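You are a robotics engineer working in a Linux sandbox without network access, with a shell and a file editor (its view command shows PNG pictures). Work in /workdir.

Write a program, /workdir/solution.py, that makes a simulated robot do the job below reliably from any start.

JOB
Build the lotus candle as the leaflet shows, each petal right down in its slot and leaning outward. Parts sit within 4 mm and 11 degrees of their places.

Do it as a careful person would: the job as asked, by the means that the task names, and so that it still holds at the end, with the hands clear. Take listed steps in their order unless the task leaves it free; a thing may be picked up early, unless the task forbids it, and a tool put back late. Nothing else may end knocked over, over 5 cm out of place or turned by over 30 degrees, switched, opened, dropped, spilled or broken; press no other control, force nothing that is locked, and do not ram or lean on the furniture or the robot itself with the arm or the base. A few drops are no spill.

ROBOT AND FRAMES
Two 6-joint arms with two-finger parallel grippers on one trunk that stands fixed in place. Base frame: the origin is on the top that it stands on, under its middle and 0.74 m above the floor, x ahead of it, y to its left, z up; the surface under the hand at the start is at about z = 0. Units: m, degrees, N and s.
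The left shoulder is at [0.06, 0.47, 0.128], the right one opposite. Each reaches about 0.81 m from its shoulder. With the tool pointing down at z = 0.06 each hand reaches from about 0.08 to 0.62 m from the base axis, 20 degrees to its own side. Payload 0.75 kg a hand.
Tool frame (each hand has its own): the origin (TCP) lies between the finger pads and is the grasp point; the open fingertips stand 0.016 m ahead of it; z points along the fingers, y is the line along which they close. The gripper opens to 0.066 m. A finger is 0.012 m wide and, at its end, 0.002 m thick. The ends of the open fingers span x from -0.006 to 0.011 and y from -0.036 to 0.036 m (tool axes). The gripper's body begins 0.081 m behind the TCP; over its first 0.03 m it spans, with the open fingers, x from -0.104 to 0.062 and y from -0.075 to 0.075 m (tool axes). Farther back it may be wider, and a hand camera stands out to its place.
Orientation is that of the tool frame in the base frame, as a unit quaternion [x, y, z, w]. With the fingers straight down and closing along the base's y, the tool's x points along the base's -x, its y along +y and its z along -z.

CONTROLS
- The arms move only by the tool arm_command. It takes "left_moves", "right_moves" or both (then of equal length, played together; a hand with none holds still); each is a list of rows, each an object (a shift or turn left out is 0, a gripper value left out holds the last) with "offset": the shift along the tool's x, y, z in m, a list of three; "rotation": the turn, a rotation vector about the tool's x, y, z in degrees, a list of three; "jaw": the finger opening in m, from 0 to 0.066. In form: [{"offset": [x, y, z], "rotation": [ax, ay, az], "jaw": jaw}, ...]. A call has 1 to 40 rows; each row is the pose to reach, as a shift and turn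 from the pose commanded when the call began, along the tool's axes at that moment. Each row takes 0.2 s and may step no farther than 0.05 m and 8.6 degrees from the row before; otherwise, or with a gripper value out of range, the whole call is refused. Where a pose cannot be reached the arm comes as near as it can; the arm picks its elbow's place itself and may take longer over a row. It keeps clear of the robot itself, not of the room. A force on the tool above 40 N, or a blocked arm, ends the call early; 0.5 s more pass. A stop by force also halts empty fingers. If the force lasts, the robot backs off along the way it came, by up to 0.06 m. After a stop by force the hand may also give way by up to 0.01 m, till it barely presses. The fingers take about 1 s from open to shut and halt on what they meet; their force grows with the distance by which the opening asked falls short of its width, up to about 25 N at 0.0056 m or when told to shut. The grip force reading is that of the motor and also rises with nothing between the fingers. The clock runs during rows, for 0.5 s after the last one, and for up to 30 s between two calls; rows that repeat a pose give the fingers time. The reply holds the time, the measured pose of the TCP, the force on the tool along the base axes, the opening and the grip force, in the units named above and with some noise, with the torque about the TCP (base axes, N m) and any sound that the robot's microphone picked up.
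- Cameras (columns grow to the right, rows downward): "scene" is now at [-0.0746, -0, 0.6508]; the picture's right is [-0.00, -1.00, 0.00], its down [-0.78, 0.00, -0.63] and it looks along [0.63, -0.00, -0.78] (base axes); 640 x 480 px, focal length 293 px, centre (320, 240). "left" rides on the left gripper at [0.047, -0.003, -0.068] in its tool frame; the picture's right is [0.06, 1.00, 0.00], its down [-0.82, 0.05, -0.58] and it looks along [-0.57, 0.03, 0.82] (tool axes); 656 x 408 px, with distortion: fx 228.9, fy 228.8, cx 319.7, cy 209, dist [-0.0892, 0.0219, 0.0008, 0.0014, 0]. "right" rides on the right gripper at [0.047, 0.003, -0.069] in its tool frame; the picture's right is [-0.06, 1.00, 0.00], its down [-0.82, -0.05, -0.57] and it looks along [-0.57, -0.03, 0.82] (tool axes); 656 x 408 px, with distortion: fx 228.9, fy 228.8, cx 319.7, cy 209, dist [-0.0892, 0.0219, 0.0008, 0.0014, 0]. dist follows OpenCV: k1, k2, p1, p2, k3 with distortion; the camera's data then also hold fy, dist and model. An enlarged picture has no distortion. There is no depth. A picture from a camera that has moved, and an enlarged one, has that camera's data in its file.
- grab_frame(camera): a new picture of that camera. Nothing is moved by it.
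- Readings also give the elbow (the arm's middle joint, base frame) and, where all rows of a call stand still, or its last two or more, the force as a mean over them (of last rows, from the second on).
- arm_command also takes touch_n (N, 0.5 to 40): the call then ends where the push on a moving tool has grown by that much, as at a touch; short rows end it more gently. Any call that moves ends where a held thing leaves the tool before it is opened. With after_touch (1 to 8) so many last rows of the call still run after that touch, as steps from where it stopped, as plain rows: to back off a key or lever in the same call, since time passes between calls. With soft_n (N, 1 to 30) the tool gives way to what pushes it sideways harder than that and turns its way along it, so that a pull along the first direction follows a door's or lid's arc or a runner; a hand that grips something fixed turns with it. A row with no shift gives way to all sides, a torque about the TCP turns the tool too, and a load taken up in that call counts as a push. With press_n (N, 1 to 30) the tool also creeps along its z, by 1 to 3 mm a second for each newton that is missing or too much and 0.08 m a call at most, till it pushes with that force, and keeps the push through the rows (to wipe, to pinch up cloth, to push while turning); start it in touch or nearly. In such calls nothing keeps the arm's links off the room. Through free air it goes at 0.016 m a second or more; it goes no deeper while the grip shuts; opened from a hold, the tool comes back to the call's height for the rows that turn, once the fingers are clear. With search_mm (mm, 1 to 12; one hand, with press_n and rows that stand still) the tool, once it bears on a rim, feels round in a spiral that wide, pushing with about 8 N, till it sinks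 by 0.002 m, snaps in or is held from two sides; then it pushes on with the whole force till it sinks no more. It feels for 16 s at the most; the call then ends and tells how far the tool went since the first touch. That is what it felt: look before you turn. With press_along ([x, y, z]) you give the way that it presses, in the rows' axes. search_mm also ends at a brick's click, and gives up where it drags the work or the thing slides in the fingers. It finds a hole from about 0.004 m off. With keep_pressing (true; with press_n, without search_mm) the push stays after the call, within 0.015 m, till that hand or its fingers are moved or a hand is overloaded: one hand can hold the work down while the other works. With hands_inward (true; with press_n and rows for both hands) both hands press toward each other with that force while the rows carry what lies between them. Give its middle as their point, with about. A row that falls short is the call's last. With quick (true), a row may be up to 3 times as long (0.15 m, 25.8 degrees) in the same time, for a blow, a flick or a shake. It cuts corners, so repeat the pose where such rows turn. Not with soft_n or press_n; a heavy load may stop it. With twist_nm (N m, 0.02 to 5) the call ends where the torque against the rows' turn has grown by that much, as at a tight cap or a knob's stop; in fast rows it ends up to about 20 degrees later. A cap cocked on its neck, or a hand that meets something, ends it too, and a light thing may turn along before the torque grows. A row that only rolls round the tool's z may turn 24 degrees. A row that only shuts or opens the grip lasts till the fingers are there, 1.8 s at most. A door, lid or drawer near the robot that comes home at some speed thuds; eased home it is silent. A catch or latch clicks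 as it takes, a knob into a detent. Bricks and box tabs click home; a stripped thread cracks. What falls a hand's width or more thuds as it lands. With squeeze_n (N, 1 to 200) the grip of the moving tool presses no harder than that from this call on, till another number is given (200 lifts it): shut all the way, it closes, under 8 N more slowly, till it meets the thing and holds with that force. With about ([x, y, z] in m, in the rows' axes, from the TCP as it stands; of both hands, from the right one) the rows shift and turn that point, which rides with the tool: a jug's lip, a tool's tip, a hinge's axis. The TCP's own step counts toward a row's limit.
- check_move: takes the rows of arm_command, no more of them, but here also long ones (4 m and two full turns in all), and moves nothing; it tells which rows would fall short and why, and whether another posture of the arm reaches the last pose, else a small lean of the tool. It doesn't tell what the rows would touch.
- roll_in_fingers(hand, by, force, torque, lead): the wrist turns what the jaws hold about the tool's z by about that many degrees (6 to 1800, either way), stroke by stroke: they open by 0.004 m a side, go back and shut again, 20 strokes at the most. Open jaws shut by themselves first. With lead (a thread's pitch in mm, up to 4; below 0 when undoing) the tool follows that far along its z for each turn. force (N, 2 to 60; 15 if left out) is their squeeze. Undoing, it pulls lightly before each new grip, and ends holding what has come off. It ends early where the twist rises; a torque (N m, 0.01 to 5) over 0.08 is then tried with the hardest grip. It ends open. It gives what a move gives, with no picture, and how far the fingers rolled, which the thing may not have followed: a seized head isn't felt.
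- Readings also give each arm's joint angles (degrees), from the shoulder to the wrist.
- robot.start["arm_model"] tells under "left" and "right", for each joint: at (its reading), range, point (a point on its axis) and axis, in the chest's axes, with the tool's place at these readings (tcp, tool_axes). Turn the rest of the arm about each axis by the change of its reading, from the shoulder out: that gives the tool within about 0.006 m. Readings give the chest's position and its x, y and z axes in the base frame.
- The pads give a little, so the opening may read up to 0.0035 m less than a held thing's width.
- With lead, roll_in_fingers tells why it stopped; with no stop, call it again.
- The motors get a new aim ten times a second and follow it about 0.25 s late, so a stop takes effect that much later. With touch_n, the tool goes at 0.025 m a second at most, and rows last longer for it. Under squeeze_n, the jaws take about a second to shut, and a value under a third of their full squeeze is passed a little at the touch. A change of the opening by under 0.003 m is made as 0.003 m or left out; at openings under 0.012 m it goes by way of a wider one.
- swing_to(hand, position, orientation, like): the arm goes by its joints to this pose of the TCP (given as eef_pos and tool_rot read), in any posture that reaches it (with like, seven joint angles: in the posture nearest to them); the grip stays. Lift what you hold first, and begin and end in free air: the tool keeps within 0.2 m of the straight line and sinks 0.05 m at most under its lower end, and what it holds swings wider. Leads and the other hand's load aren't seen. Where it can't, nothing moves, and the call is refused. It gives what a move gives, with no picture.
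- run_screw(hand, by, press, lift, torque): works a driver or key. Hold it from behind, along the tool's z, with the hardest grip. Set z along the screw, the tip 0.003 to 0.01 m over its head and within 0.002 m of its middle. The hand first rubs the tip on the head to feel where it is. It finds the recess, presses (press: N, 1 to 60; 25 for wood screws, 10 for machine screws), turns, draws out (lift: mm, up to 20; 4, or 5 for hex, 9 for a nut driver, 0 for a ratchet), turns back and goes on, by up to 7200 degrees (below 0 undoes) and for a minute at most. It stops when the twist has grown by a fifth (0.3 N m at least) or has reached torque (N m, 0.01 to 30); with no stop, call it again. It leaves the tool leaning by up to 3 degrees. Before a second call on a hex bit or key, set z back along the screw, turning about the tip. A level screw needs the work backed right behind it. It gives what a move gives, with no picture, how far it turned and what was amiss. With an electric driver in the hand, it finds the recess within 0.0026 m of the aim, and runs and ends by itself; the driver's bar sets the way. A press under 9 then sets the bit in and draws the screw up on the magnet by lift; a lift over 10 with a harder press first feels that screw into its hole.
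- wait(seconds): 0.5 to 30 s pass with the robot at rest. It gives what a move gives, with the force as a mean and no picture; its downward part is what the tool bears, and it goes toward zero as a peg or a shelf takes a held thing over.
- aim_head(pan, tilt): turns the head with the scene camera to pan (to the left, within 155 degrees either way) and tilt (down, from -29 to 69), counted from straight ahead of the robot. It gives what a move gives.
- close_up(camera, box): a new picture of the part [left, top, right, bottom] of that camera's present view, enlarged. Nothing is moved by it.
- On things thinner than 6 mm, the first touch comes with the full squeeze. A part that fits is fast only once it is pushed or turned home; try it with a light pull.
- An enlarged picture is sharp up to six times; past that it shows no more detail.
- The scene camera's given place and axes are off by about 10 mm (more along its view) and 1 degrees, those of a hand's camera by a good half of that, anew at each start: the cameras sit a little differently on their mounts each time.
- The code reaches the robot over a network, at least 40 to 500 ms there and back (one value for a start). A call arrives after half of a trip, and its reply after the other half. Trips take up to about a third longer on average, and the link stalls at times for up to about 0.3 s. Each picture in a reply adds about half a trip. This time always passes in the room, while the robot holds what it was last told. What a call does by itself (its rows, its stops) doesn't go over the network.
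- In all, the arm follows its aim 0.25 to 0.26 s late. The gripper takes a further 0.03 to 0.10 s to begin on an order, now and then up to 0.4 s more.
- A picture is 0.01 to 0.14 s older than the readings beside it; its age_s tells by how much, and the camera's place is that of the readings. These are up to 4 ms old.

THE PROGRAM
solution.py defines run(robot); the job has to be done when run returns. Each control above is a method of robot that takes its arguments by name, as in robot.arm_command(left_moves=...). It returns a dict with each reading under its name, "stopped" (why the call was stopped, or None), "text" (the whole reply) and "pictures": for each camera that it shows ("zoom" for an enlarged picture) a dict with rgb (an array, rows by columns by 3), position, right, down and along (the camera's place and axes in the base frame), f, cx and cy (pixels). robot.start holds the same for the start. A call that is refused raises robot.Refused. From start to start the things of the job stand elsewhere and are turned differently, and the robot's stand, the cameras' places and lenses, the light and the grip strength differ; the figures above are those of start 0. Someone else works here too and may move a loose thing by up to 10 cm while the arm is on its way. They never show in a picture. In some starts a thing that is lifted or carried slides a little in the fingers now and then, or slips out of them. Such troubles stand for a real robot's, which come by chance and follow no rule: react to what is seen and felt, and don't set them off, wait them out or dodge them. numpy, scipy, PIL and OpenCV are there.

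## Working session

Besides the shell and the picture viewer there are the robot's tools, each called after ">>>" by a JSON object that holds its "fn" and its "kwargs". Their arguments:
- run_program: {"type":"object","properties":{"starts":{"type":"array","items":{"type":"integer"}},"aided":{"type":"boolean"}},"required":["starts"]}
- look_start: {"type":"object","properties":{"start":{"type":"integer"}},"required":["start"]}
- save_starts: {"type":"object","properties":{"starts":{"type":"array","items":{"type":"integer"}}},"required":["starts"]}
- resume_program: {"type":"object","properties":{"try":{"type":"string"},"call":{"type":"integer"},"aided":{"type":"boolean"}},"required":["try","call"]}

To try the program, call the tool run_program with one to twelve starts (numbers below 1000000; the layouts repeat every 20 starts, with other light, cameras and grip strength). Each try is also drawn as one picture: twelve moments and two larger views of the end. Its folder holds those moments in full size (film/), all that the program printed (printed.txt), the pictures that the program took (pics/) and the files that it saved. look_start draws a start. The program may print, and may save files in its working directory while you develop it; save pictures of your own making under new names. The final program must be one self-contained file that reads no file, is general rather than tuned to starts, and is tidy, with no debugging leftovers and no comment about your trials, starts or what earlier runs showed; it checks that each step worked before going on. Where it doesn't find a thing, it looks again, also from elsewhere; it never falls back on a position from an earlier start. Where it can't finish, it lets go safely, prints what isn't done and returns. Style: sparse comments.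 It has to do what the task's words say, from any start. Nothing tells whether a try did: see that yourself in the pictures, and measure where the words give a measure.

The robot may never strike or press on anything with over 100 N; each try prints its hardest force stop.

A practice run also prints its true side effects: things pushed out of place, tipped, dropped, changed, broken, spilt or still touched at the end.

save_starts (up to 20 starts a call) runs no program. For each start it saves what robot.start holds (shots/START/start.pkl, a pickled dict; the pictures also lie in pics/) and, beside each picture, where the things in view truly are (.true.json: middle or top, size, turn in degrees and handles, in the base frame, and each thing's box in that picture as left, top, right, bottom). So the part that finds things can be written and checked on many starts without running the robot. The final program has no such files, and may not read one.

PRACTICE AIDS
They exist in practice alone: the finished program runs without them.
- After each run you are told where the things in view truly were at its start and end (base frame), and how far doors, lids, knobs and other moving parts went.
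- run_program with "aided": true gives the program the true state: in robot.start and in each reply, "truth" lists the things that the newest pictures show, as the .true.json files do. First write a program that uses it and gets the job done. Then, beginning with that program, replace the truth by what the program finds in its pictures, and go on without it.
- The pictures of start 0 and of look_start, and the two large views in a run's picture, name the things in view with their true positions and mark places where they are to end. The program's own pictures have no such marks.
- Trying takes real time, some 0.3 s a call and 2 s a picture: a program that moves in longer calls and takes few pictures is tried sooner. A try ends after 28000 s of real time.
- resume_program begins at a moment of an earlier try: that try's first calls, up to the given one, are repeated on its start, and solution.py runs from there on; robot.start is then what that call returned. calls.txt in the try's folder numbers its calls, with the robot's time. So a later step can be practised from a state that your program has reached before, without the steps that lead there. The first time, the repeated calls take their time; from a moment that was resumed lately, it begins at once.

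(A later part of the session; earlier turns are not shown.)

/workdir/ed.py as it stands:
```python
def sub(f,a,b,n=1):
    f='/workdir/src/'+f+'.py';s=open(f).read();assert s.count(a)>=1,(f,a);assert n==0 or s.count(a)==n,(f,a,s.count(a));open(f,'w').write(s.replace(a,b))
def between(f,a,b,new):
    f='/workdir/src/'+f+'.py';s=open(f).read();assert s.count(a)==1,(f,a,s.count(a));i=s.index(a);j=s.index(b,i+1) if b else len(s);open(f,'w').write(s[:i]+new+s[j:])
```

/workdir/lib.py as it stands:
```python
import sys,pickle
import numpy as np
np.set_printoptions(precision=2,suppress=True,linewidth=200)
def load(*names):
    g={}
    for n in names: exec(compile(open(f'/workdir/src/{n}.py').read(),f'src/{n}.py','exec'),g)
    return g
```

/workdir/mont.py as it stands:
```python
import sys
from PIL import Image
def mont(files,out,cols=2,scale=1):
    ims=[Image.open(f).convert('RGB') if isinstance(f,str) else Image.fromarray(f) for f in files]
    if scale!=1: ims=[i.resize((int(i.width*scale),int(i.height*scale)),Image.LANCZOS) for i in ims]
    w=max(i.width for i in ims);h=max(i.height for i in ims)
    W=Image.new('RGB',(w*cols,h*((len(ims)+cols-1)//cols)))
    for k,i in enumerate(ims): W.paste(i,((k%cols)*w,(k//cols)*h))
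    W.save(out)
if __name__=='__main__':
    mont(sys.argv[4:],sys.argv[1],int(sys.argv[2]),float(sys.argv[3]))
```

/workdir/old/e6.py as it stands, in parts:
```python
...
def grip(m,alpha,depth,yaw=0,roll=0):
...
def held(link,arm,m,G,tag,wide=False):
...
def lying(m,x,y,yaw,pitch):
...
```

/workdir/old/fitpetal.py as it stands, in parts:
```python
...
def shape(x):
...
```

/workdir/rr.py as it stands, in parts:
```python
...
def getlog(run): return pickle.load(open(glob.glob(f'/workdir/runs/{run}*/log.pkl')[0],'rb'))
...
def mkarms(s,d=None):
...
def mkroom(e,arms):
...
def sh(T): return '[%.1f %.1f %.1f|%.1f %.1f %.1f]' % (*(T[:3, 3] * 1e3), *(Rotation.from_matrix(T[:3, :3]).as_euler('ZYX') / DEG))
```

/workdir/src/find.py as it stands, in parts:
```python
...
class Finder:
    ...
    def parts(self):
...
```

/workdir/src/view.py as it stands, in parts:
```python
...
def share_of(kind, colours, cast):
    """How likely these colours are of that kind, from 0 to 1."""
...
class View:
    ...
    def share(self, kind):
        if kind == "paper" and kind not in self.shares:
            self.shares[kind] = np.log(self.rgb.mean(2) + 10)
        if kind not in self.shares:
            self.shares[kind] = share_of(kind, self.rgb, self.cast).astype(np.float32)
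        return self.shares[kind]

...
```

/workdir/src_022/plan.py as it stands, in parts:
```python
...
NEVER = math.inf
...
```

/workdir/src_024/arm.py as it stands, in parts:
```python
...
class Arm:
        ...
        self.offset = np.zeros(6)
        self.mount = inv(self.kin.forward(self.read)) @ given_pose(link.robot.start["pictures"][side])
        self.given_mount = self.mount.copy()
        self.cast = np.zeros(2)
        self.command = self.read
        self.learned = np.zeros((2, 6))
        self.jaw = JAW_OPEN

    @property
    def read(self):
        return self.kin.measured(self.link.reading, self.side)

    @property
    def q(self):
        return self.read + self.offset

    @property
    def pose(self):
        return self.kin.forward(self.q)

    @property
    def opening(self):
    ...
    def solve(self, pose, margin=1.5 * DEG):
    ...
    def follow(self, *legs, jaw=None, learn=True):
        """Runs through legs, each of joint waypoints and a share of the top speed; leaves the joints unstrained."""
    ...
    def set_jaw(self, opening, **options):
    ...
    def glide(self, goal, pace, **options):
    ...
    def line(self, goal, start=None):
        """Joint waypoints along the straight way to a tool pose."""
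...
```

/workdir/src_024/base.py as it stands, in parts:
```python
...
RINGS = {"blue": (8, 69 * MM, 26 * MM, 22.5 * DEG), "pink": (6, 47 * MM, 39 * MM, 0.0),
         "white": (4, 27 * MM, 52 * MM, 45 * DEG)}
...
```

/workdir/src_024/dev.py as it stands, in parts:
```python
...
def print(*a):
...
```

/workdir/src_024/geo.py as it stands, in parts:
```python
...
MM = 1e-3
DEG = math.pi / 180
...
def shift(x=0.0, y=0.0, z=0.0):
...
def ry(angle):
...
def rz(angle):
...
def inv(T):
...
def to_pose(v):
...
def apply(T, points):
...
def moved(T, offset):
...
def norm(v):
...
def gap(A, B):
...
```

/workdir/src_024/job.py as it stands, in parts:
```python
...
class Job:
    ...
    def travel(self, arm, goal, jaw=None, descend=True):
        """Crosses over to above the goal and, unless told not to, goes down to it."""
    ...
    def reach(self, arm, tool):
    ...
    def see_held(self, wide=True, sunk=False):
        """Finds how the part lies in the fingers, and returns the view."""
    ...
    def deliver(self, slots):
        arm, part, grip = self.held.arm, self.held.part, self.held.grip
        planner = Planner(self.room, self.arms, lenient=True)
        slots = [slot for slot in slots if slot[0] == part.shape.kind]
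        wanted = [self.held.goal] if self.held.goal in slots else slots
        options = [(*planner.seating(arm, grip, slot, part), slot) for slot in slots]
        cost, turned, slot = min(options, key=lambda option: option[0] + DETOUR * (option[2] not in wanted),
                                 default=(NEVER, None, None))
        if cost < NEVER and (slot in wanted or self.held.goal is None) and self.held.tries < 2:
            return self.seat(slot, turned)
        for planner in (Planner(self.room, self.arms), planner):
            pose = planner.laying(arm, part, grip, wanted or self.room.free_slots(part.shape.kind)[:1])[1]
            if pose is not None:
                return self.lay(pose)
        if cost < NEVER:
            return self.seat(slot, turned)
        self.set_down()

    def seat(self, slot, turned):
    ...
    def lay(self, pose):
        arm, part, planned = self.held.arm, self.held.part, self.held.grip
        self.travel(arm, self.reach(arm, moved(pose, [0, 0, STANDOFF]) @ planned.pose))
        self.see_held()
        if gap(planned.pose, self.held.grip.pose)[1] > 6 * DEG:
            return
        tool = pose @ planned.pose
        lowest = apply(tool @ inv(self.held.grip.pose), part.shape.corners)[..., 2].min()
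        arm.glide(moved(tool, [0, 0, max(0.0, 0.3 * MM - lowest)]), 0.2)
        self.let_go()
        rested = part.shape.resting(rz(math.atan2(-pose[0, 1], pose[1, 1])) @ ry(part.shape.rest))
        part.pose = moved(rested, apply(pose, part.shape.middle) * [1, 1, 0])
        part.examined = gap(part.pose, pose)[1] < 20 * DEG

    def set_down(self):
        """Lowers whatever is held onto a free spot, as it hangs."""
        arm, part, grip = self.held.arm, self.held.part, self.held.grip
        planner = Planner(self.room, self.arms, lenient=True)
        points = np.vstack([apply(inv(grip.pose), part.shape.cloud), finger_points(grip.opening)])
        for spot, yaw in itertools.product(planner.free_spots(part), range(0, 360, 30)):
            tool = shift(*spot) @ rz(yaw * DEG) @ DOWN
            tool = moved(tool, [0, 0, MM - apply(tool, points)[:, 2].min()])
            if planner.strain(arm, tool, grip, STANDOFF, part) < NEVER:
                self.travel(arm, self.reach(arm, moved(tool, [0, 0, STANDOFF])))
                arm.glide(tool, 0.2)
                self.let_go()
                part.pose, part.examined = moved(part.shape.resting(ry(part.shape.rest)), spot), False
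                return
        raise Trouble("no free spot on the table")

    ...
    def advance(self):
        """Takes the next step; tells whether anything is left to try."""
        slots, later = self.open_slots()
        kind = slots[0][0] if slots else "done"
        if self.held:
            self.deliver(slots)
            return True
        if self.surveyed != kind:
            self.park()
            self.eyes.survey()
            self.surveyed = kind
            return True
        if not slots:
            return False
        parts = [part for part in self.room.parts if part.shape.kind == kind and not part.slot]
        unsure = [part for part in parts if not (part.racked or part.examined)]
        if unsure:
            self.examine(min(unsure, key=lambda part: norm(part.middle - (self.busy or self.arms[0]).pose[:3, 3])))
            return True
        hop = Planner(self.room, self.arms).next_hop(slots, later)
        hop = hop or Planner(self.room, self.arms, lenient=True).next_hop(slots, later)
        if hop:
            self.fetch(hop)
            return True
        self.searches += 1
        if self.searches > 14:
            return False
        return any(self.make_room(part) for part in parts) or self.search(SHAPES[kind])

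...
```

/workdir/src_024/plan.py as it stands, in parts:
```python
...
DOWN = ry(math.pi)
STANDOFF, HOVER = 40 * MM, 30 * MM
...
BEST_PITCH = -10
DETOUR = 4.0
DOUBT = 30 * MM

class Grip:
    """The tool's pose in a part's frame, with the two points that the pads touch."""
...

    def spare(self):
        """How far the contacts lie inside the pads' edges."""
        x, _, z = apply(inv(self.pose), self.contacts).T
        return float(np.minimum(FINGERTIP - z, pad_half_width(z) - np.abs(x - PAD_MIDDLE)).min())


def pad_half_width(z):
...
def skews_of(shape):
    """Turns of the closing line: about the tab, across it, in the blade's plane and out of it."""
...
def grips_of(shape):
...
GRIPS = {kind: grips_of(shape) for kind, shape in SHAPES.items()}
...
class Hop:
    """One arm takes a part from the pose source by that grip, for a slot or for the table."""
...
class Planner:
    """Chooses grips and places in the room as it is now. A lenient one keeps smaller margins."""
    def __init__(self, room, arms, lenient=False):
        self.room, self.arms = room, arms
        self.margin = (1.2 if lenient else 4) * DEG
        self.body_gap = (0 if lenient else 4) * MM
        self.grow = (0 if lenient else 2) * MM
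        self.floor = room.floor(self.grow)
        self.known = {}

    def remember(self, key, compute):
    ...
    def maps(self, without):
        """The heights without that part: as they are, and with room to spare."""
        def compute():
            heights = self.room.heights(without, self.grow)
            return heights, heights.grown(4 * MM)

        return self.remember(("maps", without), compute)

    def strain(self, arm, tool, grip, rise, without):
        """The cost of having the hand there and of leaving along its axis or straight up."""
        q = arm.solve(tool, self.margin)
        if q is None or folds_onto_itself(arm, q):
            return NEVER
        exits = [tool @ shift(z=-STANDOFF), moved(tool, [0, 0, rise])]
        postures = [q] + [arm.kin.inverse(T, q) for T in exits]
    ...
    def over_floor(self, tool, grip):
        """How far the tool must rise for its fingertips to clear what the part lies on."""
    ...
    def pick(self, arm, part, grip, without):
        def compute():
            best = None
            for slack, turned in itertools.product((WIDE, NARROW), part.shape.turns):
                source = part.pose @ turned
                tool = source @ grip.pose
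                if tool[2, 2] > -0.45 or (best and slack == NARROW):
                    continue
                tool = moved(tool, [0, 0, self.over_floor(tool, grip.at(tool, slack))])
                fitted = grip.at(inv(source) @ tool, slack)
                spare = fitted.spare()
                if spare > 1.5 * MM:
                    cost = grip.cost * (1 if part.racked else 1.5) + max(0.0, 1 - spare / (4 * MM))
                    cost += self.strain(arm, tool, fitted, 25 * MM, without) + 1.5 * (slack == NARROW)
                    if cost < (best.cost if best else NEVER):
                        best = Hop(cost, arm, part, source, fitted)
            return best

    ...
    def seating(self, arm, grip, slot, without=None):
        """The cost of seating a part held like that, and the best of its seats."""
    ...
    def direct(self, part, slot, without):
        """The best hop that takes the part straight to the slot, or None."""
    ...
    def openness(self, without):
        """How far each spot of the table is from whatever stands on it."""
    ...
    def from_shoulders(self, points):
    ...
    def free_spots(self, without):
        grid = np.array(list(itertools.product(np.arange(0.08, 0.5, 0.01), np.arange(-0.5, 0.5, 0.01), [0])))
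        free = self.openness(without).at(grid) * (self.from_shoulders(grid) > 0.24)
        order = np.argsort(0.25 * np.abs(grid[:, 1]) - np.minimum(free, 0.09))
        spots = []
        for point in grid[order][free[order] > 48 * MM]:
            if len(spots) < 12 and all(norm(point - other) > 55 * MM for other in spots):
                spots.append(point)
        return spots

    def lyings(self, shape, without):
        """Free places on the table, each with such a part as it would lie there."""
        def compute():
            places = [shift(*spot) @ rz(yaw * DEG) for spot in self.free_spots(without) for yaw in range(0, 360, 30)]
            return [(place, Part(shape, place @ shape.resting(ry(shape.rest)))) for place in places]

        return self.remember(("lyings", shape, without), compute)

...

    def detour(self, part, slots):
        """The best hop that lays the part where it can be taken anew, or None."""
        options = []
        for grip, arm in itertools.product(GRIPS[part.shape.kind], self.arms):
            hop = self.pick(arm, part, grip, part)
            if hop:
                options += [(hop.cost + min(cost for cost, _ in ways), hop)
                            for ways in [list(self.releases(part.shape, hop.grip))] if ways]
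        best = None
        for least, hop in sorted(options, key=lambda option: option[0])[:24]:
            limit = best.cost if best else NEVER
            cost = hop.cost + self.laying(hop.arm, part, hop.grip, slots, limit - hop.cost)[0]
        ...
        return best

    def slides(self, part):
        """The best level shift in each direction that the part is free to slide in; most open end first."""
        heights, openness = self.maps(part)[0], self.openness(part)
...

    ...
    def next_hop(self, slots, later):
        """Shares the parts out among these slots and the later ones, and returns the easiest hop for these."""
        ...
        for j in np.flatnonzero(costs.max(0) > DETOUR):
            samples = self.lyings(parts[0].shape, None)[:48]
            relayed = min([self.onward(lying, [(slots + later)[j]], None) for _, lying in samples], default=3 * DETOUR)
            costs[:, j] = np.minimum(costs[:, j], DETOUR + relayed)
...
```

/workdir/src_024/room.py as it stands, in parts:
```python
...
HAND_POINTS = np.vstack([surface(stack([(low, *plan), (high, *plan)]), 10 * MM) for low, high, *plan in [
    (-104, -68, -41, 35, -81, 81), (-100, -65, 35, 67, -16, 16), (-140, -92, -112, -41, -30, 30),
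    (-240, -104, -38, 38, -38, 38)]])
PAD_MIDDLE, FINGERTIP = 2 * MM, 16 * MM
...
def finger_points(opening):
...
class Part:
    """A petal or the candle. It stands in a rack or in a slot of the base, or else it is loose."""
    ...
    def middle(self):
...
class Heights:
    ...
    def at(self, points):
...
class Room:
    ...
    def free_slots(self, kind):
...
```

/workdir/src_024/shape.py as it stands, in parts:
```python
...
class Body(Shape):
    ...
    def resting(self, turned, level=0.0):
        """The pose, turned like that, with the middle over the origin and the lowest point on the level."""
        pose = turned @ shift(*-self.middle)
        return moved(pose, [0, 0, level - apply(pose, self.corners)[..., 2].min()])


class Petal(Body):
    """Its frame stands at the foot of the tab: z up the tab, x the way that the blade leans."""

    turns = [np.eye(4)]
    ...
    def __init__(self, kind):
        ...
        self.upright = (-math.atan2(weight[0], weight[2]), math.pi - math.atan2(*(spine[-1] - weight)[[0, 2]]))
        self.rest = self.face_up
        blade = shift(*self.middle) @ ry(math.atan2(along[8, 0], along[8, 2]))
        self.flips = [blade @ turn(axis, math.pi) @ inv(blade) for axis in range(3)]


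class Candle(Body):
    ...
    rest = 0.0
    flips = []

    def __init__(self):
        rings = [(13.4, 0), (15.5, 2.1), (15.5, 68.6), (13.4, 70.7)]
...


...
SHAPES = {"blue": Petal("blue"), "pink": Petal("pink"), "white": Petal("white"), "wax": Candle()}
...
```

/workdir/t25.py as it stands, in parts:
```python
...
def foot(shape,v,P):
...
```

View /workdir/v/a.png

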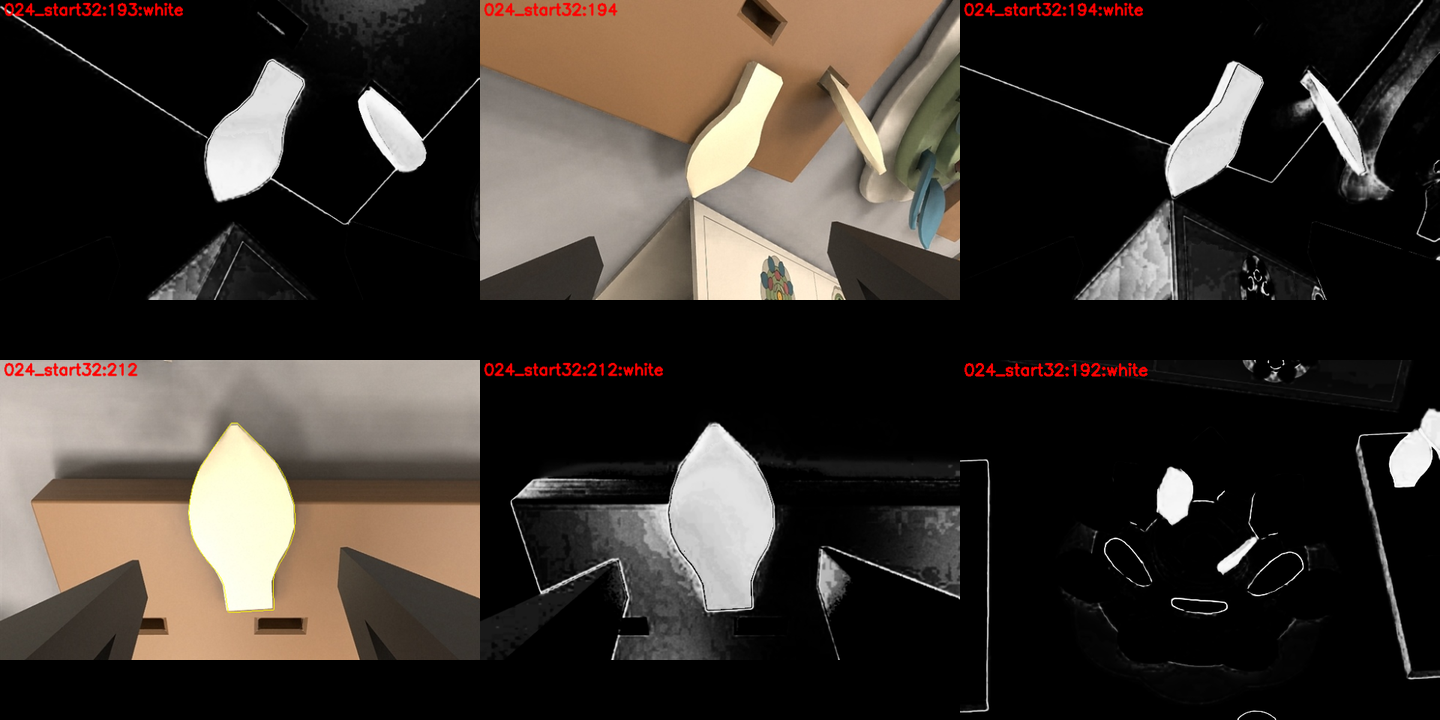

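```bash
cd /workdir && python - <<'E'
from ed import *
sub('view','''            self.shares[kind] = share_of(kind, self.rgb, self.cast).astype(np.float32)
''','''            share = share_of(kind, self.rgb, self.cast).astype(np.float32)
            self.shares[kind] = cv2.medianBlur(share, 5) if kind == "white" else share
''')
E
cat t17.py; cat > t26.py <<'E'
from rr import *
d=getlog('024_start28');arms=mkarms(28,d);room=mkroom(d['room'],arms)
room.parts=[p for p in room.parts if p.slot or p.shape.kind=='wax']
sh_=SHAPES['white'];print(sh_.face_up/DEG,sh_.face_down/DEG)
for pitch in sh_.flat:
    p=Part(sh_,shift(.2,.2)@rz(1.)@sh_.resting(ry(pitch)));p.examined=True;room.parts.append(p);print(p.middle*1e3)
    pl=Planner(room,arms,True)
    for g in GRIPS['white']:
        if g.cost<.7 and g.pose[1,1]>0:
            h=pl.pick(arms[0],p,g,p)
            if h: print(round(g.pitch/DEG),round(h.cost,1),round(h.grip.spare()*1e3,1),apply(inv(h.grip.pose),g.contacts.mean(0))*1e3)
    room.parts.remove(p)
E
python t26.py
```

```text
# re-run identify on logged view pairs
from rr import *
import re
for run in sys.argv[1:]:
  for f in sorted(glob.glob(f'/workdir/runs/{run}/dev.txt')):
    d=pickle.load(open(f.replace('dev.txt','log.pkl'),'rb'));s=int(re.search(r'start(\d+)',f).group(1));arms=mkarms(s,d);L=open(f).read().split('\n')
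    for i,l in enumerate(L):
        m=re.search(r'identify \d+s \[(\d+), (\d+)\] (.*)',l)
        if not m: continue
        ns=[int(m.group(1)),int(m.group(2))];vs=[getview(d['log'][n])[0] for n in ns];room=mkroom(d['log'][ns[0]]['room'],arms);ey=Eyes(arms[0].link,room)
        p=min([p for p in room.parts if not p.slot and not p.examined and not p.racked],key=lambda p:sum(norm(v.project(p.middle)-v.size/2) for v in vs));room.parts.remove(p)
        sc=[];o=Finder.part_at
        def pa(self,*a):
            r=o(self,*a);sc.append(round(r[1],2));return r
        Finder.part_at=pa;t=time.time();r=ey.identify(vs,p.shape,p.middle);Finder.part_at=o
        print(s,ns,p.shape.kind,L[i-1][-4:],m.group(3),'->',[float(x) for x in sc],r and (sh(r.pose),r.racked),'%.1fs'%(time.time()-t))
81.580170744689 -102.76249999463579
[200.   200.     4.55]
[200.   200.     1.77]
```

```bash
cd /workdir && python - <<'E'
from ed import *
between('plan','''def grips_of(shape):''','''GRIPS = {''','''def grips_of(shape):
    grips = []
    variants = [(skew, 0.0) for skew in skews_of(shape)]
    variants += [(np.zeros(3), aside) for aside in (-5 * MM, 5 * MM) if shape.kind in RINGS]
    for rank, (site, half, depth) in enumerate(shape.sites):
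        contacts = site + np.outer([1, -1], [0, half, 0])
        for pitch, (skew, aside), flip in itertools.product(range(-180, 180, 10), variants, (0, math.pi)):
            pose = to_pose(np.r_[site, skew]) @ ry(pitch * DEG) @ DOWN @ rz(flip) @ shift(aside - PAD_MIDDLE, 0, -depth)
            grip = Grip(pose, contacts, (norm(skew) / (14 * DEG)) ** 2 + abs(aside) / (4 * MM) + rank)
            x, y, z = apply(inv(grip.pose), shape.cloud).T
            between = (z < FINGERTIP) & (np.abs(x - PAD_MIDDLE) < pad_half_width(z))
            if np.abs(y[between]).max() < half + 1.2 * MM and z.min() > -60 * MM and grip.spare() > 2 * MM:
                grips.append(grip)
    return sorted(grips, key=lambda grip: grip.cost)


''')
E
cat > t26.py <<'E'
from rr import *
d=getlog('024_start28');arms=mkarms(28,d);room=mkroom(d['room'],arms)
room.parts=[p for p in room.parts if p.slot or p.shape.kind=='wax']
sh_=SHAPES['white'];print({k:len(v) for k,v in GRIPS.items()})
for pitch in sh_.flat:
    p=Part(sh_,shift(.1,.1)@rz(1.)@sh_.resting(ry(pitch)));p.examined=True;room.parts.append(p);print(p.middle*1e3)
    pl=Planner(room,arms,True)
    for g in GRIPS['white']:
        if g.cost in(0,1.25) and g.pose[1,1]>.999 and g.width>.02:
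            tool=p.pose@g.pose
            if tool[2,2]>-.5: continue
            tool=moved(tool,[0,0,pl.over_floor(tool,g)]);f=g.at(inv(p.pose)@tool)
            print(round(g.pitch/DEG),g.cost,round(f.spare()*1e3,1),apply(inv(f.pose),g.contacts.mean(0))*1e3,'body %.0f'%(apply(tool,HAND_POINTS)[:,2].min()*1e3),'fing %.1f'%(apply(tool,finger_points(.04))[:,2].min()*1e3))
    room.parts.remove(p)
E
python t26.py
```

```text
{'blue': 1482, 'pink': 1660, 'white': 1792, 'wax': 72}
[100.   100.     4.55]
-140 0.0 2.2 [ 7.53 -0.    9.4 ] body -7 fing 0.7
-130 0.0 2.0 [ 7.44  0.   10.83] body 10 fing 0.7
-120 0.0 2.3 [ 6.79 -0.   12.04] body 27 fing 0.7
-110 0.0 3.1 [ 5.71 -0.   12.86] body 44 fing 0.7
-100 0.0 2.9 [ 4.38 -0.   13.15] body 59 fing 0.7
-90 0.0 3.2 [ 3.01 -0.   12.84] body 72 fing 0.7
-80 0.0 3.7 [ 1.83 -0.   12.31] body 83 fing 0.7
-70 0.0 3.0 [ 0.56 -0.   13.  ] body 76 fing 0.7
-60 0.0 2.9 [-0.82 -0.   13.12] body 61 fing 0.7
-50 0.0 2.8 [-2.09 -0.   12.65] body 36 fing 0.7
-40 0.0 2.1 [-3.05 -0.   11.69] body 10 fing 0.7
-30 0.0 2.0 [-3.53  0.   10.39] body -17 fing 0.7
-140 1.25 1.5 [ 8.91 -0.    7.17] body -7 fing 0.7
-140 1.25 3.0 [ 6.16  0.   11.63] body -7 fing 0.7
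-130 1.25 0.4 [ 9.64 -0.    8.34] body 10 fing 0.7
-130 1.25 2.7 [ 5.24  0.   13.31] body 10 fing 0.7
-120 1.25 -0.1 [ 9.86 -0.    9.61] body 27 fing 0.7
-120 1.25 1.5 [ 3.72  0.   14.48] body 27 fing 0.7
-110 1.25 -0.2 [ 9.58  0.   10.77] body 44 fing 0.7
-110 1.25 1.0 [ 1.84 -0.   14.95] body 44 fing 0.7
-100 1.25 0.3 [ 8.88 -0.   11.65] body 59 fing 0.7
-100 1.25 1.4 [-0.12 -0.   14.64] body 59 fing 0.7
-90 1.25 1.1 [ 7.91  0.   12.12] body 72 fing 0.7
-90 1.25 2.4 [-1.88 -0.   13.57] body 72 fing 0.7
-80 1.25 2.1 [ 6.82 -0.   12.45] body 83 fing 0.7
-80 1.25 1.9 [-3.17  0.   12.17] body 83 fing 0.7
-70 1.25 2.0 [ 5.36 -0.   13.99] body 76 fing 0.7
-70 1.25 0.8 [-4.23 -0.   12.02] body 76 fing 0.7
-60 1.25 1.2 [ 3.51 -0.   14.83] body 61 fing 0.7
-60 1.25 0.1 [-5.14 -0.   11.41] body 61 fing 0.7
-50 1.25 1.1 [ 1.54 -0.   14.88] body 36 fing 0.7
-50 1.25 -0.2 [-5.72 -0.   10.42] body 36 fing 0.7
-40 1.25 1.8 [-0.25 -0.   14.18] body 10 fing 0.7
-40 1.25 -0.0 [-5.85 -0.    9.21] body 10 fing 0.7
-30 1.25 3.2 [-1.6  -0.   12.82] body -17 fing 0.7
-30 1.25 0.7 [-5.46  0.    7.95] body -17 fing 0.7
[100.   100.     1.77]
50 0.0 -0.7 [ 9.77  0.   11.91] body 3 fing 0.7
60 0.0 -0.4 [ 9.03 -0.   13.6 ] body 20 fing 0.7
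70 0.0 0.6 [ 7.73 -0.   14.9 ] body 37 fing 0.7
80 0.0 0.3 [ 6.05 -0.   15.66] body 53 fing 0.7
90 0.0 0.2 [ 4.21  0.   15.76] body 67 fing 0.7
100 0.0 0.8 [ 2.44 -0.   15.2 ] body 79 fing 0.7
110 0.0 0.5 [ 0.79 -0.   15.53] body 79 fing 0.7
120 0.0 0.2 [-1.04 -0.   15.8 ] body 70 fing 0.7
130 0.0 0.6 [-2.84 -0.   15.4 ] body 47 fing 0.7
140 0.0 0.1 [-4.37 -0.   14.38] body 21 fing 0.7
150 0.0 -0.6 [-5.43 -0.   12.88] body -5 fing 0.7
160 0.0 -0.6 [-5.9  -0.   11.08] body -32 fing 0.7
50 1.25 -1.8 [11.6 -0.   9.5] body 3 fing 0.7
50 1.25 0.5 [ 7.94  0.   14.31] body 3 fing 0.7
60 1.25 -2.4 [11.72 -0.   11.1 ] body 20 fing 0.7
60 1.25 -0.1 [ 6.33  0.   16.09] body 20 fing 0.7
70 1.25 -2.4 [11.27 -0.   12.63] body 37 fing 0.7
70 1.25 -1.2 [ 4.19  0.   17.18] body 37 fing 0.7
80 1.25 -1.7 [10.3  -0.   13.88] body 53 fing 0.7
80 1.25 -1.4 [ 1.8  -0.   17.44] body 53 fing 0.7
90 1.25 -0.6 [ 8.97  0.   14.69] body 67 fing 0.7
90 1.25 -0.8 [-0.54 -0.   16.84] body 67 fing 0.7
100 1.25 0.8 [ 7.43 -0.   14.96] body 79 fing 0.7
100 1.25 0.6 [-2.54  0.   15.44] body 79 fing 0.7
110 1.25 -0.2 [ 5.71 -0.   16.16] body 79 fing 0.7
110 1.25 0.2 [-4.13 -0.   14.91] body 79 fing 0.7
120 1.25 -1.2 [ 3.52  0.   17.22] body 70 fing 0.7
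120 1.25 -1.2 [-5.6  -0.   14.39] body 70 fing 0.7
130 1.25 -1.4 [ 1.12 -0.   17.43] body 47 fing 0.7
130 1.25 -2.1 [-6.79 -0.   13.36] body 47 fing 0.7
140 1.25 -0.8 [-1.2  -0.   16.79] body 21 fing 0.7
140 1.25 -2.4 [-7.54 -0.   11.97] body 21 fing 0.7
150 1.25 0.6 [-3.13 -0.   15.37] body -5 fing 0.7
150 1.25 -2.2 [-7.74 -0.   10.38] body -5 fing 0.7
160 1.25 0.3 [-4.43  0.   13.36] body -32 fing 0.7
160 1.25 -1.4 [-7.36 -0.    8.81] body -32 fing 0.7
```

```bash
cd /workdir && cp src_024/plan.py src/plan.py && python - <<'E'
from ed import *
sub('plan','''    def spare(self):
''','''    def pitched(self, pitch):
        """This grip with the fingers turned about their contacts to that pitch."""
        pivot = shift(*apply(inv(self.pose), self.contacts.mean(0)))
        return self.at(self.pose @ pivot @ ry(pitch - self.pitch) @ inv(pivot))

    def spare(self):
''')
sub('plan','''        self.grow = (0 if lenient else 2) * MM
''','''        self.grow = (0 if lenient else 2) * MM
        self.least_spare = (-0.6 if lenient else 1.5) * MM
''')
sub('plan','''                if spare > 1.5 * MM:
                    cost = grip.cost * (1 if part.racked else 1.5) + max(0.0, 1 - spare / (4 * MM))
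''','''                if spare > self.least_spare:
                    cost = grip.cost * (1 if part.racked else 1.5) + max(0.0, 1 - spare / (4 * MM), 3 - spare / (0.6 * MM))
''')
sub('plan','''    def slides(self, part):
''','''    def upending(self, arm, part, grip, slots):
        """The cost of standing the petal on its foot, turning the fingers about it and seating it; and that stance."""
        best = NEVER, None
        if part.shape.kind not in RINGS or grip.width < 20 * MM or grip.pose[1, 1] < 0.96:
            return best
        turning = [grip.pitched(pitch) for pitch in np.linspace(grip.pitch, BEST_PITCH * DEG, 4)]
        onward = min([self.seating(arm, turning[-1], slot, part)[0] for slot in slots], default=NEVER)
        plumb = -math.atan2(part.shape.middle[0], part.shape.middle[2])
        for lean, spot, yaw in itertools.product((0, 8, 16), self.free_spots(part)[:6], range(0, 360, 30)):
            cost = onward + lean / 5 + abs(grip.pitch) / (60 * DEG)
            stance = moved(part.shape.resting(rz(yaw * DEG) @ ry(plumb - math.copysign(lean * DEG, grip.pitch))), spot)
            for step in turning:
                if cost < best[0]:
                    cost += self.strain(arm, stance @ step.pose, step, STANDOFF, part) / 2
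            if cost < best[0]:
                postures = [arm.solve(stance @ step.pose, 0.0) for step in turning]
                if np.abs(np.diff(postures, axis=0)).max() < 50 * DEG:
                    best = cost, stance
        return best

    def upend(self, part, slots):
        """The best hop that takes the petal for upending, or None."""
        best = None
        for grip, arm in itertools.product(GRIPS[part.shape.kind], self.arms):
            hop = self.pick(arm, part, grip, part) if grip.cost < 0.6 and grip.pose[1, 1] > 0 else None
            if hop and hop.cost + 2 * DETOUR < (best.cost if best else NEVER):
                cost = hop.cost + 2 * DETOUR + self.upending(arm, part, hop.grip, slots)[0]
                if cost < (best.cost if best else NEVER):
                    best = Hop(cost, arm, part, hop.source, hop.grip)
        return best

    def slides(self, part):
''')
E
cat > t26.py <<'E'
from rr import *
d=getlog('024_start28');arms=mkarms(28,d);room=mkroom(d['room'],arms)
room.parts=[p for p in room.parts if p.slot or p.shape.kind=='wax']
sh_=SHAPES['white']
for pitch in sh_.flat:
  for yaw in range(0,360,60):
    p=Part(sh_,shift(.12,.08)@rz(yaw*DEG)@sh_.resting(ry(pitch)));p.examined=True;room.parts.append(p)
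    for len_ in(False,True):
        t=time.time();pl=Planner(room,arms,len_);h=pl.upend(p,room.free_slots('white'));t=time.time()-t
        o=pl.detour(p,room.free_slots('white'))
        print(yaw,len_,h and (h.arm.side,round(h.cost,1),round(h.grip.pitch/DEG),sh(pl.upending(h.arm,p,h.grip,room.free_slots('white'))[1])),'%.1fs'%t,o and (round(o.cost,1),round(o.grip.pitch/DEG)))
        if h: break
    room.parts.remove(p)
E
python t26.py
```

```text
0 False None 0.9s (np.float64(12.6), -80)
0 True ('left', np.float64(13.7), -80, '[91.2 115.1 0.3|-30.0 10.6 0.0]') 1.5s (np.float64(12.3), -80)
60 False ('left', np.float64(11.0), -60, '[100.0 110.0 0.2|-120.0 -5.4 0.0]') 1.0s (np.float64(12.6), -80)
120 False ('left', np.float64(9.8), -50, '[100.0 110.0 0.2|-120.0 -5.4 0.0]') 0.9s (np.float64(12.5), -80)
180 False None 0.5s (np.float64(12.5), -80)
180 True None 1.1s (np.float64(12.4), -80)
240 False None 0.7s (np.float64(12.5), -80)
240 True None 1.1s (np.float64(12.4), -80)
300 False ('left', np.float64(13.5), -70, '[95.5 112.6 0.1|-30.0 2.6 -0.0]') 1.3s (np.float64(12.6), -80)
0 False None 0.0s None
0 True None 1.7s None
60 False None 0.0s None
60 True None 1.8s None
120 False None 0.0s None
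120 True None 2.3s None
180 False None 0.0s None
180 True None 1.2s None
240 False None 0.0s None
240 True ('left', np.float64(14.9), 60, '[95.5 112.6 0.4|150.0 -13.4 0.0]') 1.1s None
300 False None 0.0s None
300 True ('left', np.float64(14.2), 60, '[95.5 112.6 0.4|150.0 -13.4 0.0]') 2.2s None
```

```bash
cd /workdir && python - <<'E'
from ed import *
sub('shape','''        return moved(pose, [0, 0, level - apply(pose, self.corners)[..., 2].min()])
''','''        return moved(pose, [0, 0, level - apply(pose, self.corners)[..., 2].min()])

    def settles(self, pose):
        """The pitch at which it comes to rest when it is let go like that."""
        return self.flat[1] if pose[2, 0] > 0.5 else self.rest
''')
sub('shape','''        self.rest = self.face_up
''','''        self.rest = self.face_up
        self.needs_upending = self.rest > 75 * DEG
''')
sub('shape','''    flips = []
''','''    flips = []
    needs_upending = False
''')
between('plan','''    def lyings(self''','''    def detour(self''','''    def lyings(self, shape, pitch, without):
        """Free places on the table, each with such a part as it would lie there."""
        def compute():
            places = [shift(*spot) @ rz(yaw * DEG) for spot in self.free_spots(without) for yaw in range(0, 360, 30)]
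            return [(place, Part(shape, place @ shape.resting(ry(pitch)))) for place in places]

        return self.remember(("lyings", shape, pitch, without), compute)

    def onward(self, lying, slots, without):
        if lying.shape.needs_upending:
            hops = [self.upend(lying, slots, without)]
        else:
            hops = [self.direct(lying, slot, without) for slot in slots]
        return min([hop.cost for hop in hops if hop], default=3 * DETOUR + 5 * abs(lying.pose[1, 3]))

    def rests(self, part, pitch, slots):
        """Free places, each with the cost of going on from there to one of the slots; best first."""
        def compute():
            found = [(self.onward(lying, slots, part), place) for place, lying in self.lyings(part.shape, pitch, part)]
            return sorted(found, key=lambda option: option[0])

        return self.remember(("rests", part, pitch, tuple(slots)), compute)

    def releases(self, shape, grip):
        """Poses over the origin in which a part held like that is let go, with their costs."""
        low, high = shape.upright
        pitches = [(lean, shape.rest + lean * DEG) for lean in (-15, 15, -30, 30, 50, 65, 80)]
        pitches = [(lean, pitch) for lean, pitch in pitches if low + 15 * DEG < pitch < high - 10 * DEG]
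        for lean, pitch in [(0, shape.rest)] + pitches + [(0, shape.flat[1])] * shape.needs_upending:
            pose = shape.resting(ry(pitch))
            tool = pose @ grip.pose
            tips = np.vstack([finger_points(opening) for opening in (grip.width, grip.opening)])
            drop = max(0.5 * MM, MM - apply(tool, tips)[:, 2].min(), 7 * MM - apply(tool, HAND_POINTS)[:, 2].min())
            if drop < 9 * MM and tool[2, 2] < -0.4:
                yield abs(lean) / 25 + drop / (5 * MM), moved(pose, [0, 0, drop])

    def laying(self, arm, part, grip, slots, limit=NEVER):
        """The cost of laying the part down and going on from there, and the pose to let it go in."""
        best = limit, None
        for cost, pose in sorted(self.releases(part.shape, grip), key=lambda option: option[0])[:2]:
            for onward, place in self.rests(part, part.shape.settles(pose), slots):
                if cost + onward >= best[0]:
                    break
                total = cost + onward + self.strain(arm, place @ pose @ grip.pose, grip, STANDOFF, part)
                if total < best[0]:
                    best = total, place @ pose
        return best if best[1] is not None else (NEVER, None)

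''')
between('plan','''    def upending(self''','''    def slides(self''','''    def upending(self, arm, shape, grip, slots, without):
        """The cost of standing a petal on its foot, turning the fingers about it and seating it; and that stance."""
        def compute():
            turning = [grip.pitched(pitch) for pitch in np.linspace(grip.pitch, BEST_PITCH * DEG, 4)]
            onward = min([self.seating(arm, turning[-1], slot, without)[0] for slot in slots], default=NEVER)
            plumb = -math.atan2(shape.middle[0], shape.middle[2])
            best = NEVER, None
            for lean, spot, yaw in itertools.product((0, 8, 16), self.free_spots(without), range(0, 360, 30)):
                cost = onward + lean / 5 + abs(grip.pitch) / (60 * DEG)
                stance = moved(shape.resting(rz(yaw * DEG) @ ry(plumb - math.copysign(lean * DEG, grip.pitch))), spot)
                for step in turning:
                    if cost < best[0]:
                        cost += self.strain(arm, stance @ step.pose, step, STANDOFF, without) / 2
                if cost < best[0]:
                    postures = [arm.solve(stance @ step.pose, 0.0) for step in turning]
                    if np.abs(np.diff(postures, axis=0)).max() < 50 * DEG:
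                        best = cost, stance
            return best

        suits = shape.needs_upending and grip.width > 20 * MM and grip.pose[1, 1] > 0.96 and abs(grip.pitch) < 90 * DEG
        return self.remember(("upend", arm, grip, tuple(slots)), compute) if suits else (NEVER, None)

    def upend(self, part, slots, without):
        """The best hop that takes the petal for upending, or None."""
        best = None
        for grip, arm in itertools.product(GRIPS[part.shape.kind], self.arms):
            cost = self.upending(arm, part.shape, grip, slots, without)[0] if grip.cost == 0 else NEVER
            hop = self.pick(arm, part, grip, without) if cost < (best.cost if best else NEVER) else None
            if hop and hop.cost + cost < (best.cost if best else NEVER):
                best = Hop(hop.cost + cost, arm, part, hop.source, hop.grip)
        return best

''')
sub('plan','''        best = None
        for least, hop in sorted(options, key=lambda option: option[0])[:24]:
''','''        best = self.upend(part, slots, part)
        for _, hop in sorted(options, key=lambda option: option[0])[:24]:
''')
sub('plan','''            samples = self.lyings(parts[0].shape, None)[:48]''','''            samples = self.lyings(parts[0].shape, parts[0].shape.rest, None)[:48]''')
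sub('plan','''        grid = np.array(list(itertools.product(np.arange(0.08, 0.5, 0.01), np.arange(-0.5, 0.5, 0.01), [0])))
        free = self.openness(without).at(grid) * (self.from_shoulders(grid) > 0.24)
        order = np.argsort(0.25 * np.abs(grid[:, 1]) - np.minimum(free, 0.09))
        spots = []
        for point in grid[order][free[order] > 48 * MM]:
            if len(spots) < 12 and all(norm(point - other) > 55 * MM for other in spots):
                spots.append(point)
        return spots
''','''        def compute():
            grid = np.array(list(itertools.product(np.arange(0.08, 0.5, 0.01), np.arange(-0.5, 0.5, 0.01), [0])))
            free = self.openness(without).at(grid) * (self.from_shoulders(grid) > 0.24)
            order = np.argsort(0.25 * np.abs(grid[:, 1]) - np.minimum(free, 0.09))
            spots = []
            for point in grid[order][free[order] > 48 * MM]:
                if len(spots) < 12 and all(norm(point - other) > 55 * MM for other in spots):
                    spots.append(point)
            return spots

        return self.remember(("spots", without), compute)
''')
sub('job','''        rested = part.shape.resting(rz(math.atan2(-pose[0, 1], pose[1, 1])) @ ry(part.shape.rest))''','''        rested = part.shape.resting(rz(math.atan2(-pose[0, 1], pose[1, 1])) @ ry(part.shape.settles(pose)))''')
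sub('job','''        for planner in (Planner(self.room, self.arms), planner):
            pose = planner.laying(arm, part, grip, wanted or self.room.free_slots(part.shape.kind)[:1])[1]
            if pose is not None:
                return self.lay(pose)
''','''        for planner in (Planner(self.room, self.arms), planner):
            stance = planner.upending(arm, part.shape, grip, slots, part)[1]
            if stance is not None and cost == NEVER and self.held.tries < 2:
                return self.upend(stance)
            pose = planner.laying(arm, part, grip, wanted or self.room.free_slots(part.shape.kind)[:1])[1]
            if pose is not None:
                return self.lay(pose)
''')
sub('job','''    def set_down(self):''','''    def upend(self, stance):
        """Presses the petal's foot on the table and turns the loosened fingers upright about it."""
        arm, planned = self.held.arm, self.held.grip
        self.travel(arm, self.reach(arm, moved(stance, [0, 0, STANDOFF]) @ planned.pose))
        self.see_held()
        grip, pressed = self.held.grip, moved(stance, [0, 0, -5 * MM])
        self.held.tries += 1
        if gap(planned.pose, grip.pose)[1] > 6 * DEG:
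            return
        arm.glide(moved(stance, [0, 0, 2 * MM]) @ grip.pose, 0.2)
        arm.set_jaw(0.0, squeeze_n=5)
        path = arm.line(pressed @ grip.pose)
        down = len(path)
        for pitch in np.linspace(grip.pitch, BEST_PITCH * DEG, 10)[1:]:
            path += arm.line(pressed @ grip.pitched(pitch).pose, path[-1])
        self.held.grip = grip.pitched(BEST_PITCH * DEG)
        arm.follow((path[:down], 0.1), (path[down:], 0.4), learn=False)
        arm.set_jaw(0.0, squeeze_n=200)
        arm.glide(moved(arm.pose, [0, 0, 25 * MM]), 0.2)
        self.see_held()
        if self.held.grip.sees_foot:
            self.held.tries = 0

    def set_down(self):''')
E
sed -i 's/h=pl.upend(p,room.free_slots(.white.))/h=pl.upend(p,room.free_slots("white"),p)/; s/pl.upending(h.arm,p,h.grip,room.free_slots(.white.))/pl.upending(h.arm,p.shape,h.grip,room.free_slots("white"),p)/; s/o=pl.detour(p,room.free_slots(.white.))/t=time.time();o=pl.detour(p,room.free_slots("white"));t=time.time()-t/; s/if h: break/if o: break/' t26.py; python t26.py | sed 's/np.float64//g'
```

```text
0 False None 2.4s ((2.0), -80)
60 False ('left', (3.0), -60, '[100.0 110.0 0.2|-120.0 -5.4 0.0]') 2.5s ((2.0), -80)
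120 False ('left', (1.8), -50, '[100.0 110.0 0.2|-120.0 -5.4 0.0]') 2.2s ((1.8), -50)
180 False None 2.4s ((2.0), -80)
240 False None 2.2s ((2.0), -80)
300 False ('left', (6.7), -70, '[95.5 112.6 0.1|-30.0 2.6 -0.0]') 2.2s ((2.0), -80)
0 False None 0.6s ((14.2), 90)
60 False None 0.5s ((13.8), 100)
120 False None 0.5s ((13.8), 100)
180 False None 0.5s ((14.1), 90)
240 False None 0.6s ((14.8), 100)
300 False None 0.6s ((14.1), 60)
```

```bash
cd /workdir && python - <<'E'
from ed import *
sub('plan','''        self.least_spare = (-0.6 if lenient else 1.5) * MM
''','')
sub('plan','''spare > self.least_spare:''','''spare > (-0.6 if part.shape.needs_upending else 1.5) * MM:''')
sub('plan','''        if lying.shape.needs_upending:
            hops = [self.upend(lying, slots, without)]
        else:
            hops = [self.direct(lying, slot, without) for slot in slots]
        return min([hop.cost for hop in hops if hop], default=3 * DETOUR + 5 * abs(lying.pose[1, 3]))
''','''        if lying.shape.needs_upending:
            hop = self.upend(lying, slots, without)
            return DETOUR + hop.cost / 2 if hop else AIMLESS + DETOUR
        hops = [self.direct(lying, slot, without) for slot in slots]
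        return min([hop.cost for hop in hops if hop], default=AIMLESS + 5 * abs(lying.pose[1, 3]))
''')
sub('plan','''default=3 * DETOUR)''','''default=AIMLESS)''')
sub('plan','''DETOUR = 4.0
''','''DETOUR, AIMLESS = 4.0, 12.0
''')
sub('plan','''            if hop and hop.cost + cost < (best.cost if best else NEVER):
                best = Hop(hop.cost + cost, arm''','''            if hop and hop.cost / 2 + cost < (best.cost if best else NEVER):
                best = Hop(hop.cost / 2 + cost, arm''')
sub('job','''        for planner in (Planner(self.room, self.arms), planner):
            stance = planner.upending(arm, part.shape, grip, slots, part)[1]
            if stance is not None and cost == NEVER and self.held.tries < 2:
                return self.upend(stance)
''','''        planners = Planner(self.room, self.arms), planner
        for planner in planners if cost == NEVER and self.held.tries < 2 else ():
            stance = planner.upending(arm, part.shape, grip, slots, part)[1]
            if stance is not None:
                return self.upend(stance)
        for planner in planners:
''')
sub('job','''        hop = hop or Planner(self.room, self.arms, lenient=True).next_hop(slots, later)
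''','''        if hop is None or hop.cost > AIMLESS:
            hops = [hop, Planner(self.room, self.arms, lenient=True).next_hop(slots, later)]
            hop = min(filter(None, hops), key=lambda hop: hop.cost, default=None)
''')
E
sed -i 's/if o: break/if o and o.cost<12: break/' t26.py; python t26.py | sed 's/np.float64//g'
```

```text
0 False None 2.7s ((5.0), -80)
60 False ('left', (2.5), -60, '[100.0 110.0 0.2|-120.0 -5.4 0.0]') 2.6s ((2.5), -60)Traceback (most recent call last):
  File "/workdir/t26.py", line 11, in <module>
    print(yaw,len_,h and (h.arm.side,round(h.cost,1),round(h.grip.pitch/DEG),sh(pl.upending(h.arm,p.shape,h.grip,room.free_slots("white"),p)[1])),'%.1fs'%t,o and (round(o.cost,1),round(o.grip.pitch/DEG)))
                                                                             ~~^^^^^^^^^^^^^^^^^^^^^^^^^^^^^^^^^^^^^^^^^^^^^^^^^^^^^^^^^^^^^^^^^
  File "/workdir/rr.py", line 22, in sh
    def sh(T): return '[%.1f %.1f %.1f|%.1f %.1f %.1f]' % (*(T[:3, 3] * 1e3), *(Rotation.from_matrix(T[:3, :3]).as_euler('ZYX') / DEG))
                                                             ~^^^^^^^
TypeError: 'NoneType' object is not subscriptable
```

```bash
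cd /workdir && python - <<'E'
from ed import *
between('plan','''    def upending(self''','''    def slides(self''','''    def upending(self, arm, shape, grip, slots, without):
        """The cost of standing a petal on its foot, turning the fingers about it and seating it; and that stance."""
        best = NEVER, None
        if not (shape.needs_upending and grip.can_pivot):
            return best
        turning = [grip.pitched(pitch) for pitch in np.linspace(grip.pitch, BEST_PITCH * DEG, 4)]
        onward = min([self.seating(arm, turning[-1], slot, without)[0] for slot in slots], default=NEVER)
        plumb = -math.atan2(shape.middle[0], shape.middle[2])
        for lean, spot, yaw in itertools.product((0, 8, 16), self.free_spots(without), range(0, 360, 30)):
            cost = onward + lean / 5 + abs(grip.pitch) / (60 * DEG)
            stance = moved(shape.resting(rz(yaw * DEG) @ ry(plumb - math.copysign(lean * DEG, grip.pitch))), spot)
            for step in turning:
                if cost < best[0]:
                    cost += self.strain(arm, stance @ step.pose, step, STANDOFF, without) / 2
            if cost < best[0]:
                postures = [arm.solve(stance @ step.pose, 0.0) for step in turning]
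                if np.abs(np.diff(postures, axis=0)).max() < 50 * DEG:
                    best = cost, stance
        return best

    def upend(self, part, slots, without):
        """The best hop that takes the petal for upending, or None."""
        hops = []
        for grip, arm in itertools.product(GRIPS[part.shape.kind] if part.shape.needs_upending else [], self.arms):
            hop = self.pick(arm, part, grip, without) if grip.cost == 0 and grip.can_pivot else None
            if hop:
                cost = self.remember(("upend", arm, grip, tuple(slots)),
                                     lambda: self.upending(arm, part.shape, hop.grip, slots, without)[0])
                hops += [Hop(hop.cost / 2 + cost, arm, part, hop.source, hop.grip)] * int(cost < NEVER)
        return min(hops, key=lambda hop: hop.cost, default=None)

''')
sub('plan','''    def pitched(self, pitch):''','''    @property
    def can_pivot(self):
        """Whether turning the fingers about their contacts gives a grip that sees the foot."""
        return self.width > 20 * MM and self.pose[1, 1] > 0.96 and abs(self.pitch) < 85 * DEG

    def pitched(self, pitch):''')
E
python t26.py | sed 's/np.float64//g'
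```

```text
0 False None 4.0s ((5.0), -80)
60 False ('left', (2.5), -60, '[100.0 110.0 0.2|-120.0 -5.4 0.0]') 3.3s ((2.5), -60)
120 False ('left', (1.7), -50, '[100.0 110.0 0.2|-120.0 -5.4 0.0]') 3.1s ((1.7), -50)
180 False None 3.6s ((5.0), -80)
240 False None 3.5s ((5.0), -80)
300 False ('left', (4.6), -70, '[95.5 112.6 0.1|-30.0 2.6 -0.0]') 3.0s ((4.6), -70)
0 False None 2.6s ((7.9), 90)
60 False None 2.6s ((7.8), 100)
120 False None 2.5s ((7.8), 100)
180 False None 2.7s ((7.9), 90)
240 False ('left', (5.7), 70, '[119.8 160.0 0.7|180.0 -21.4 0.0]') 2.2s ((5.7), 70)
300 False ('left', (4.4), 60, '[95.5 112.6 0.4|150.0 -13.4 0.0]') 2.1s ((4.4), 60)
```

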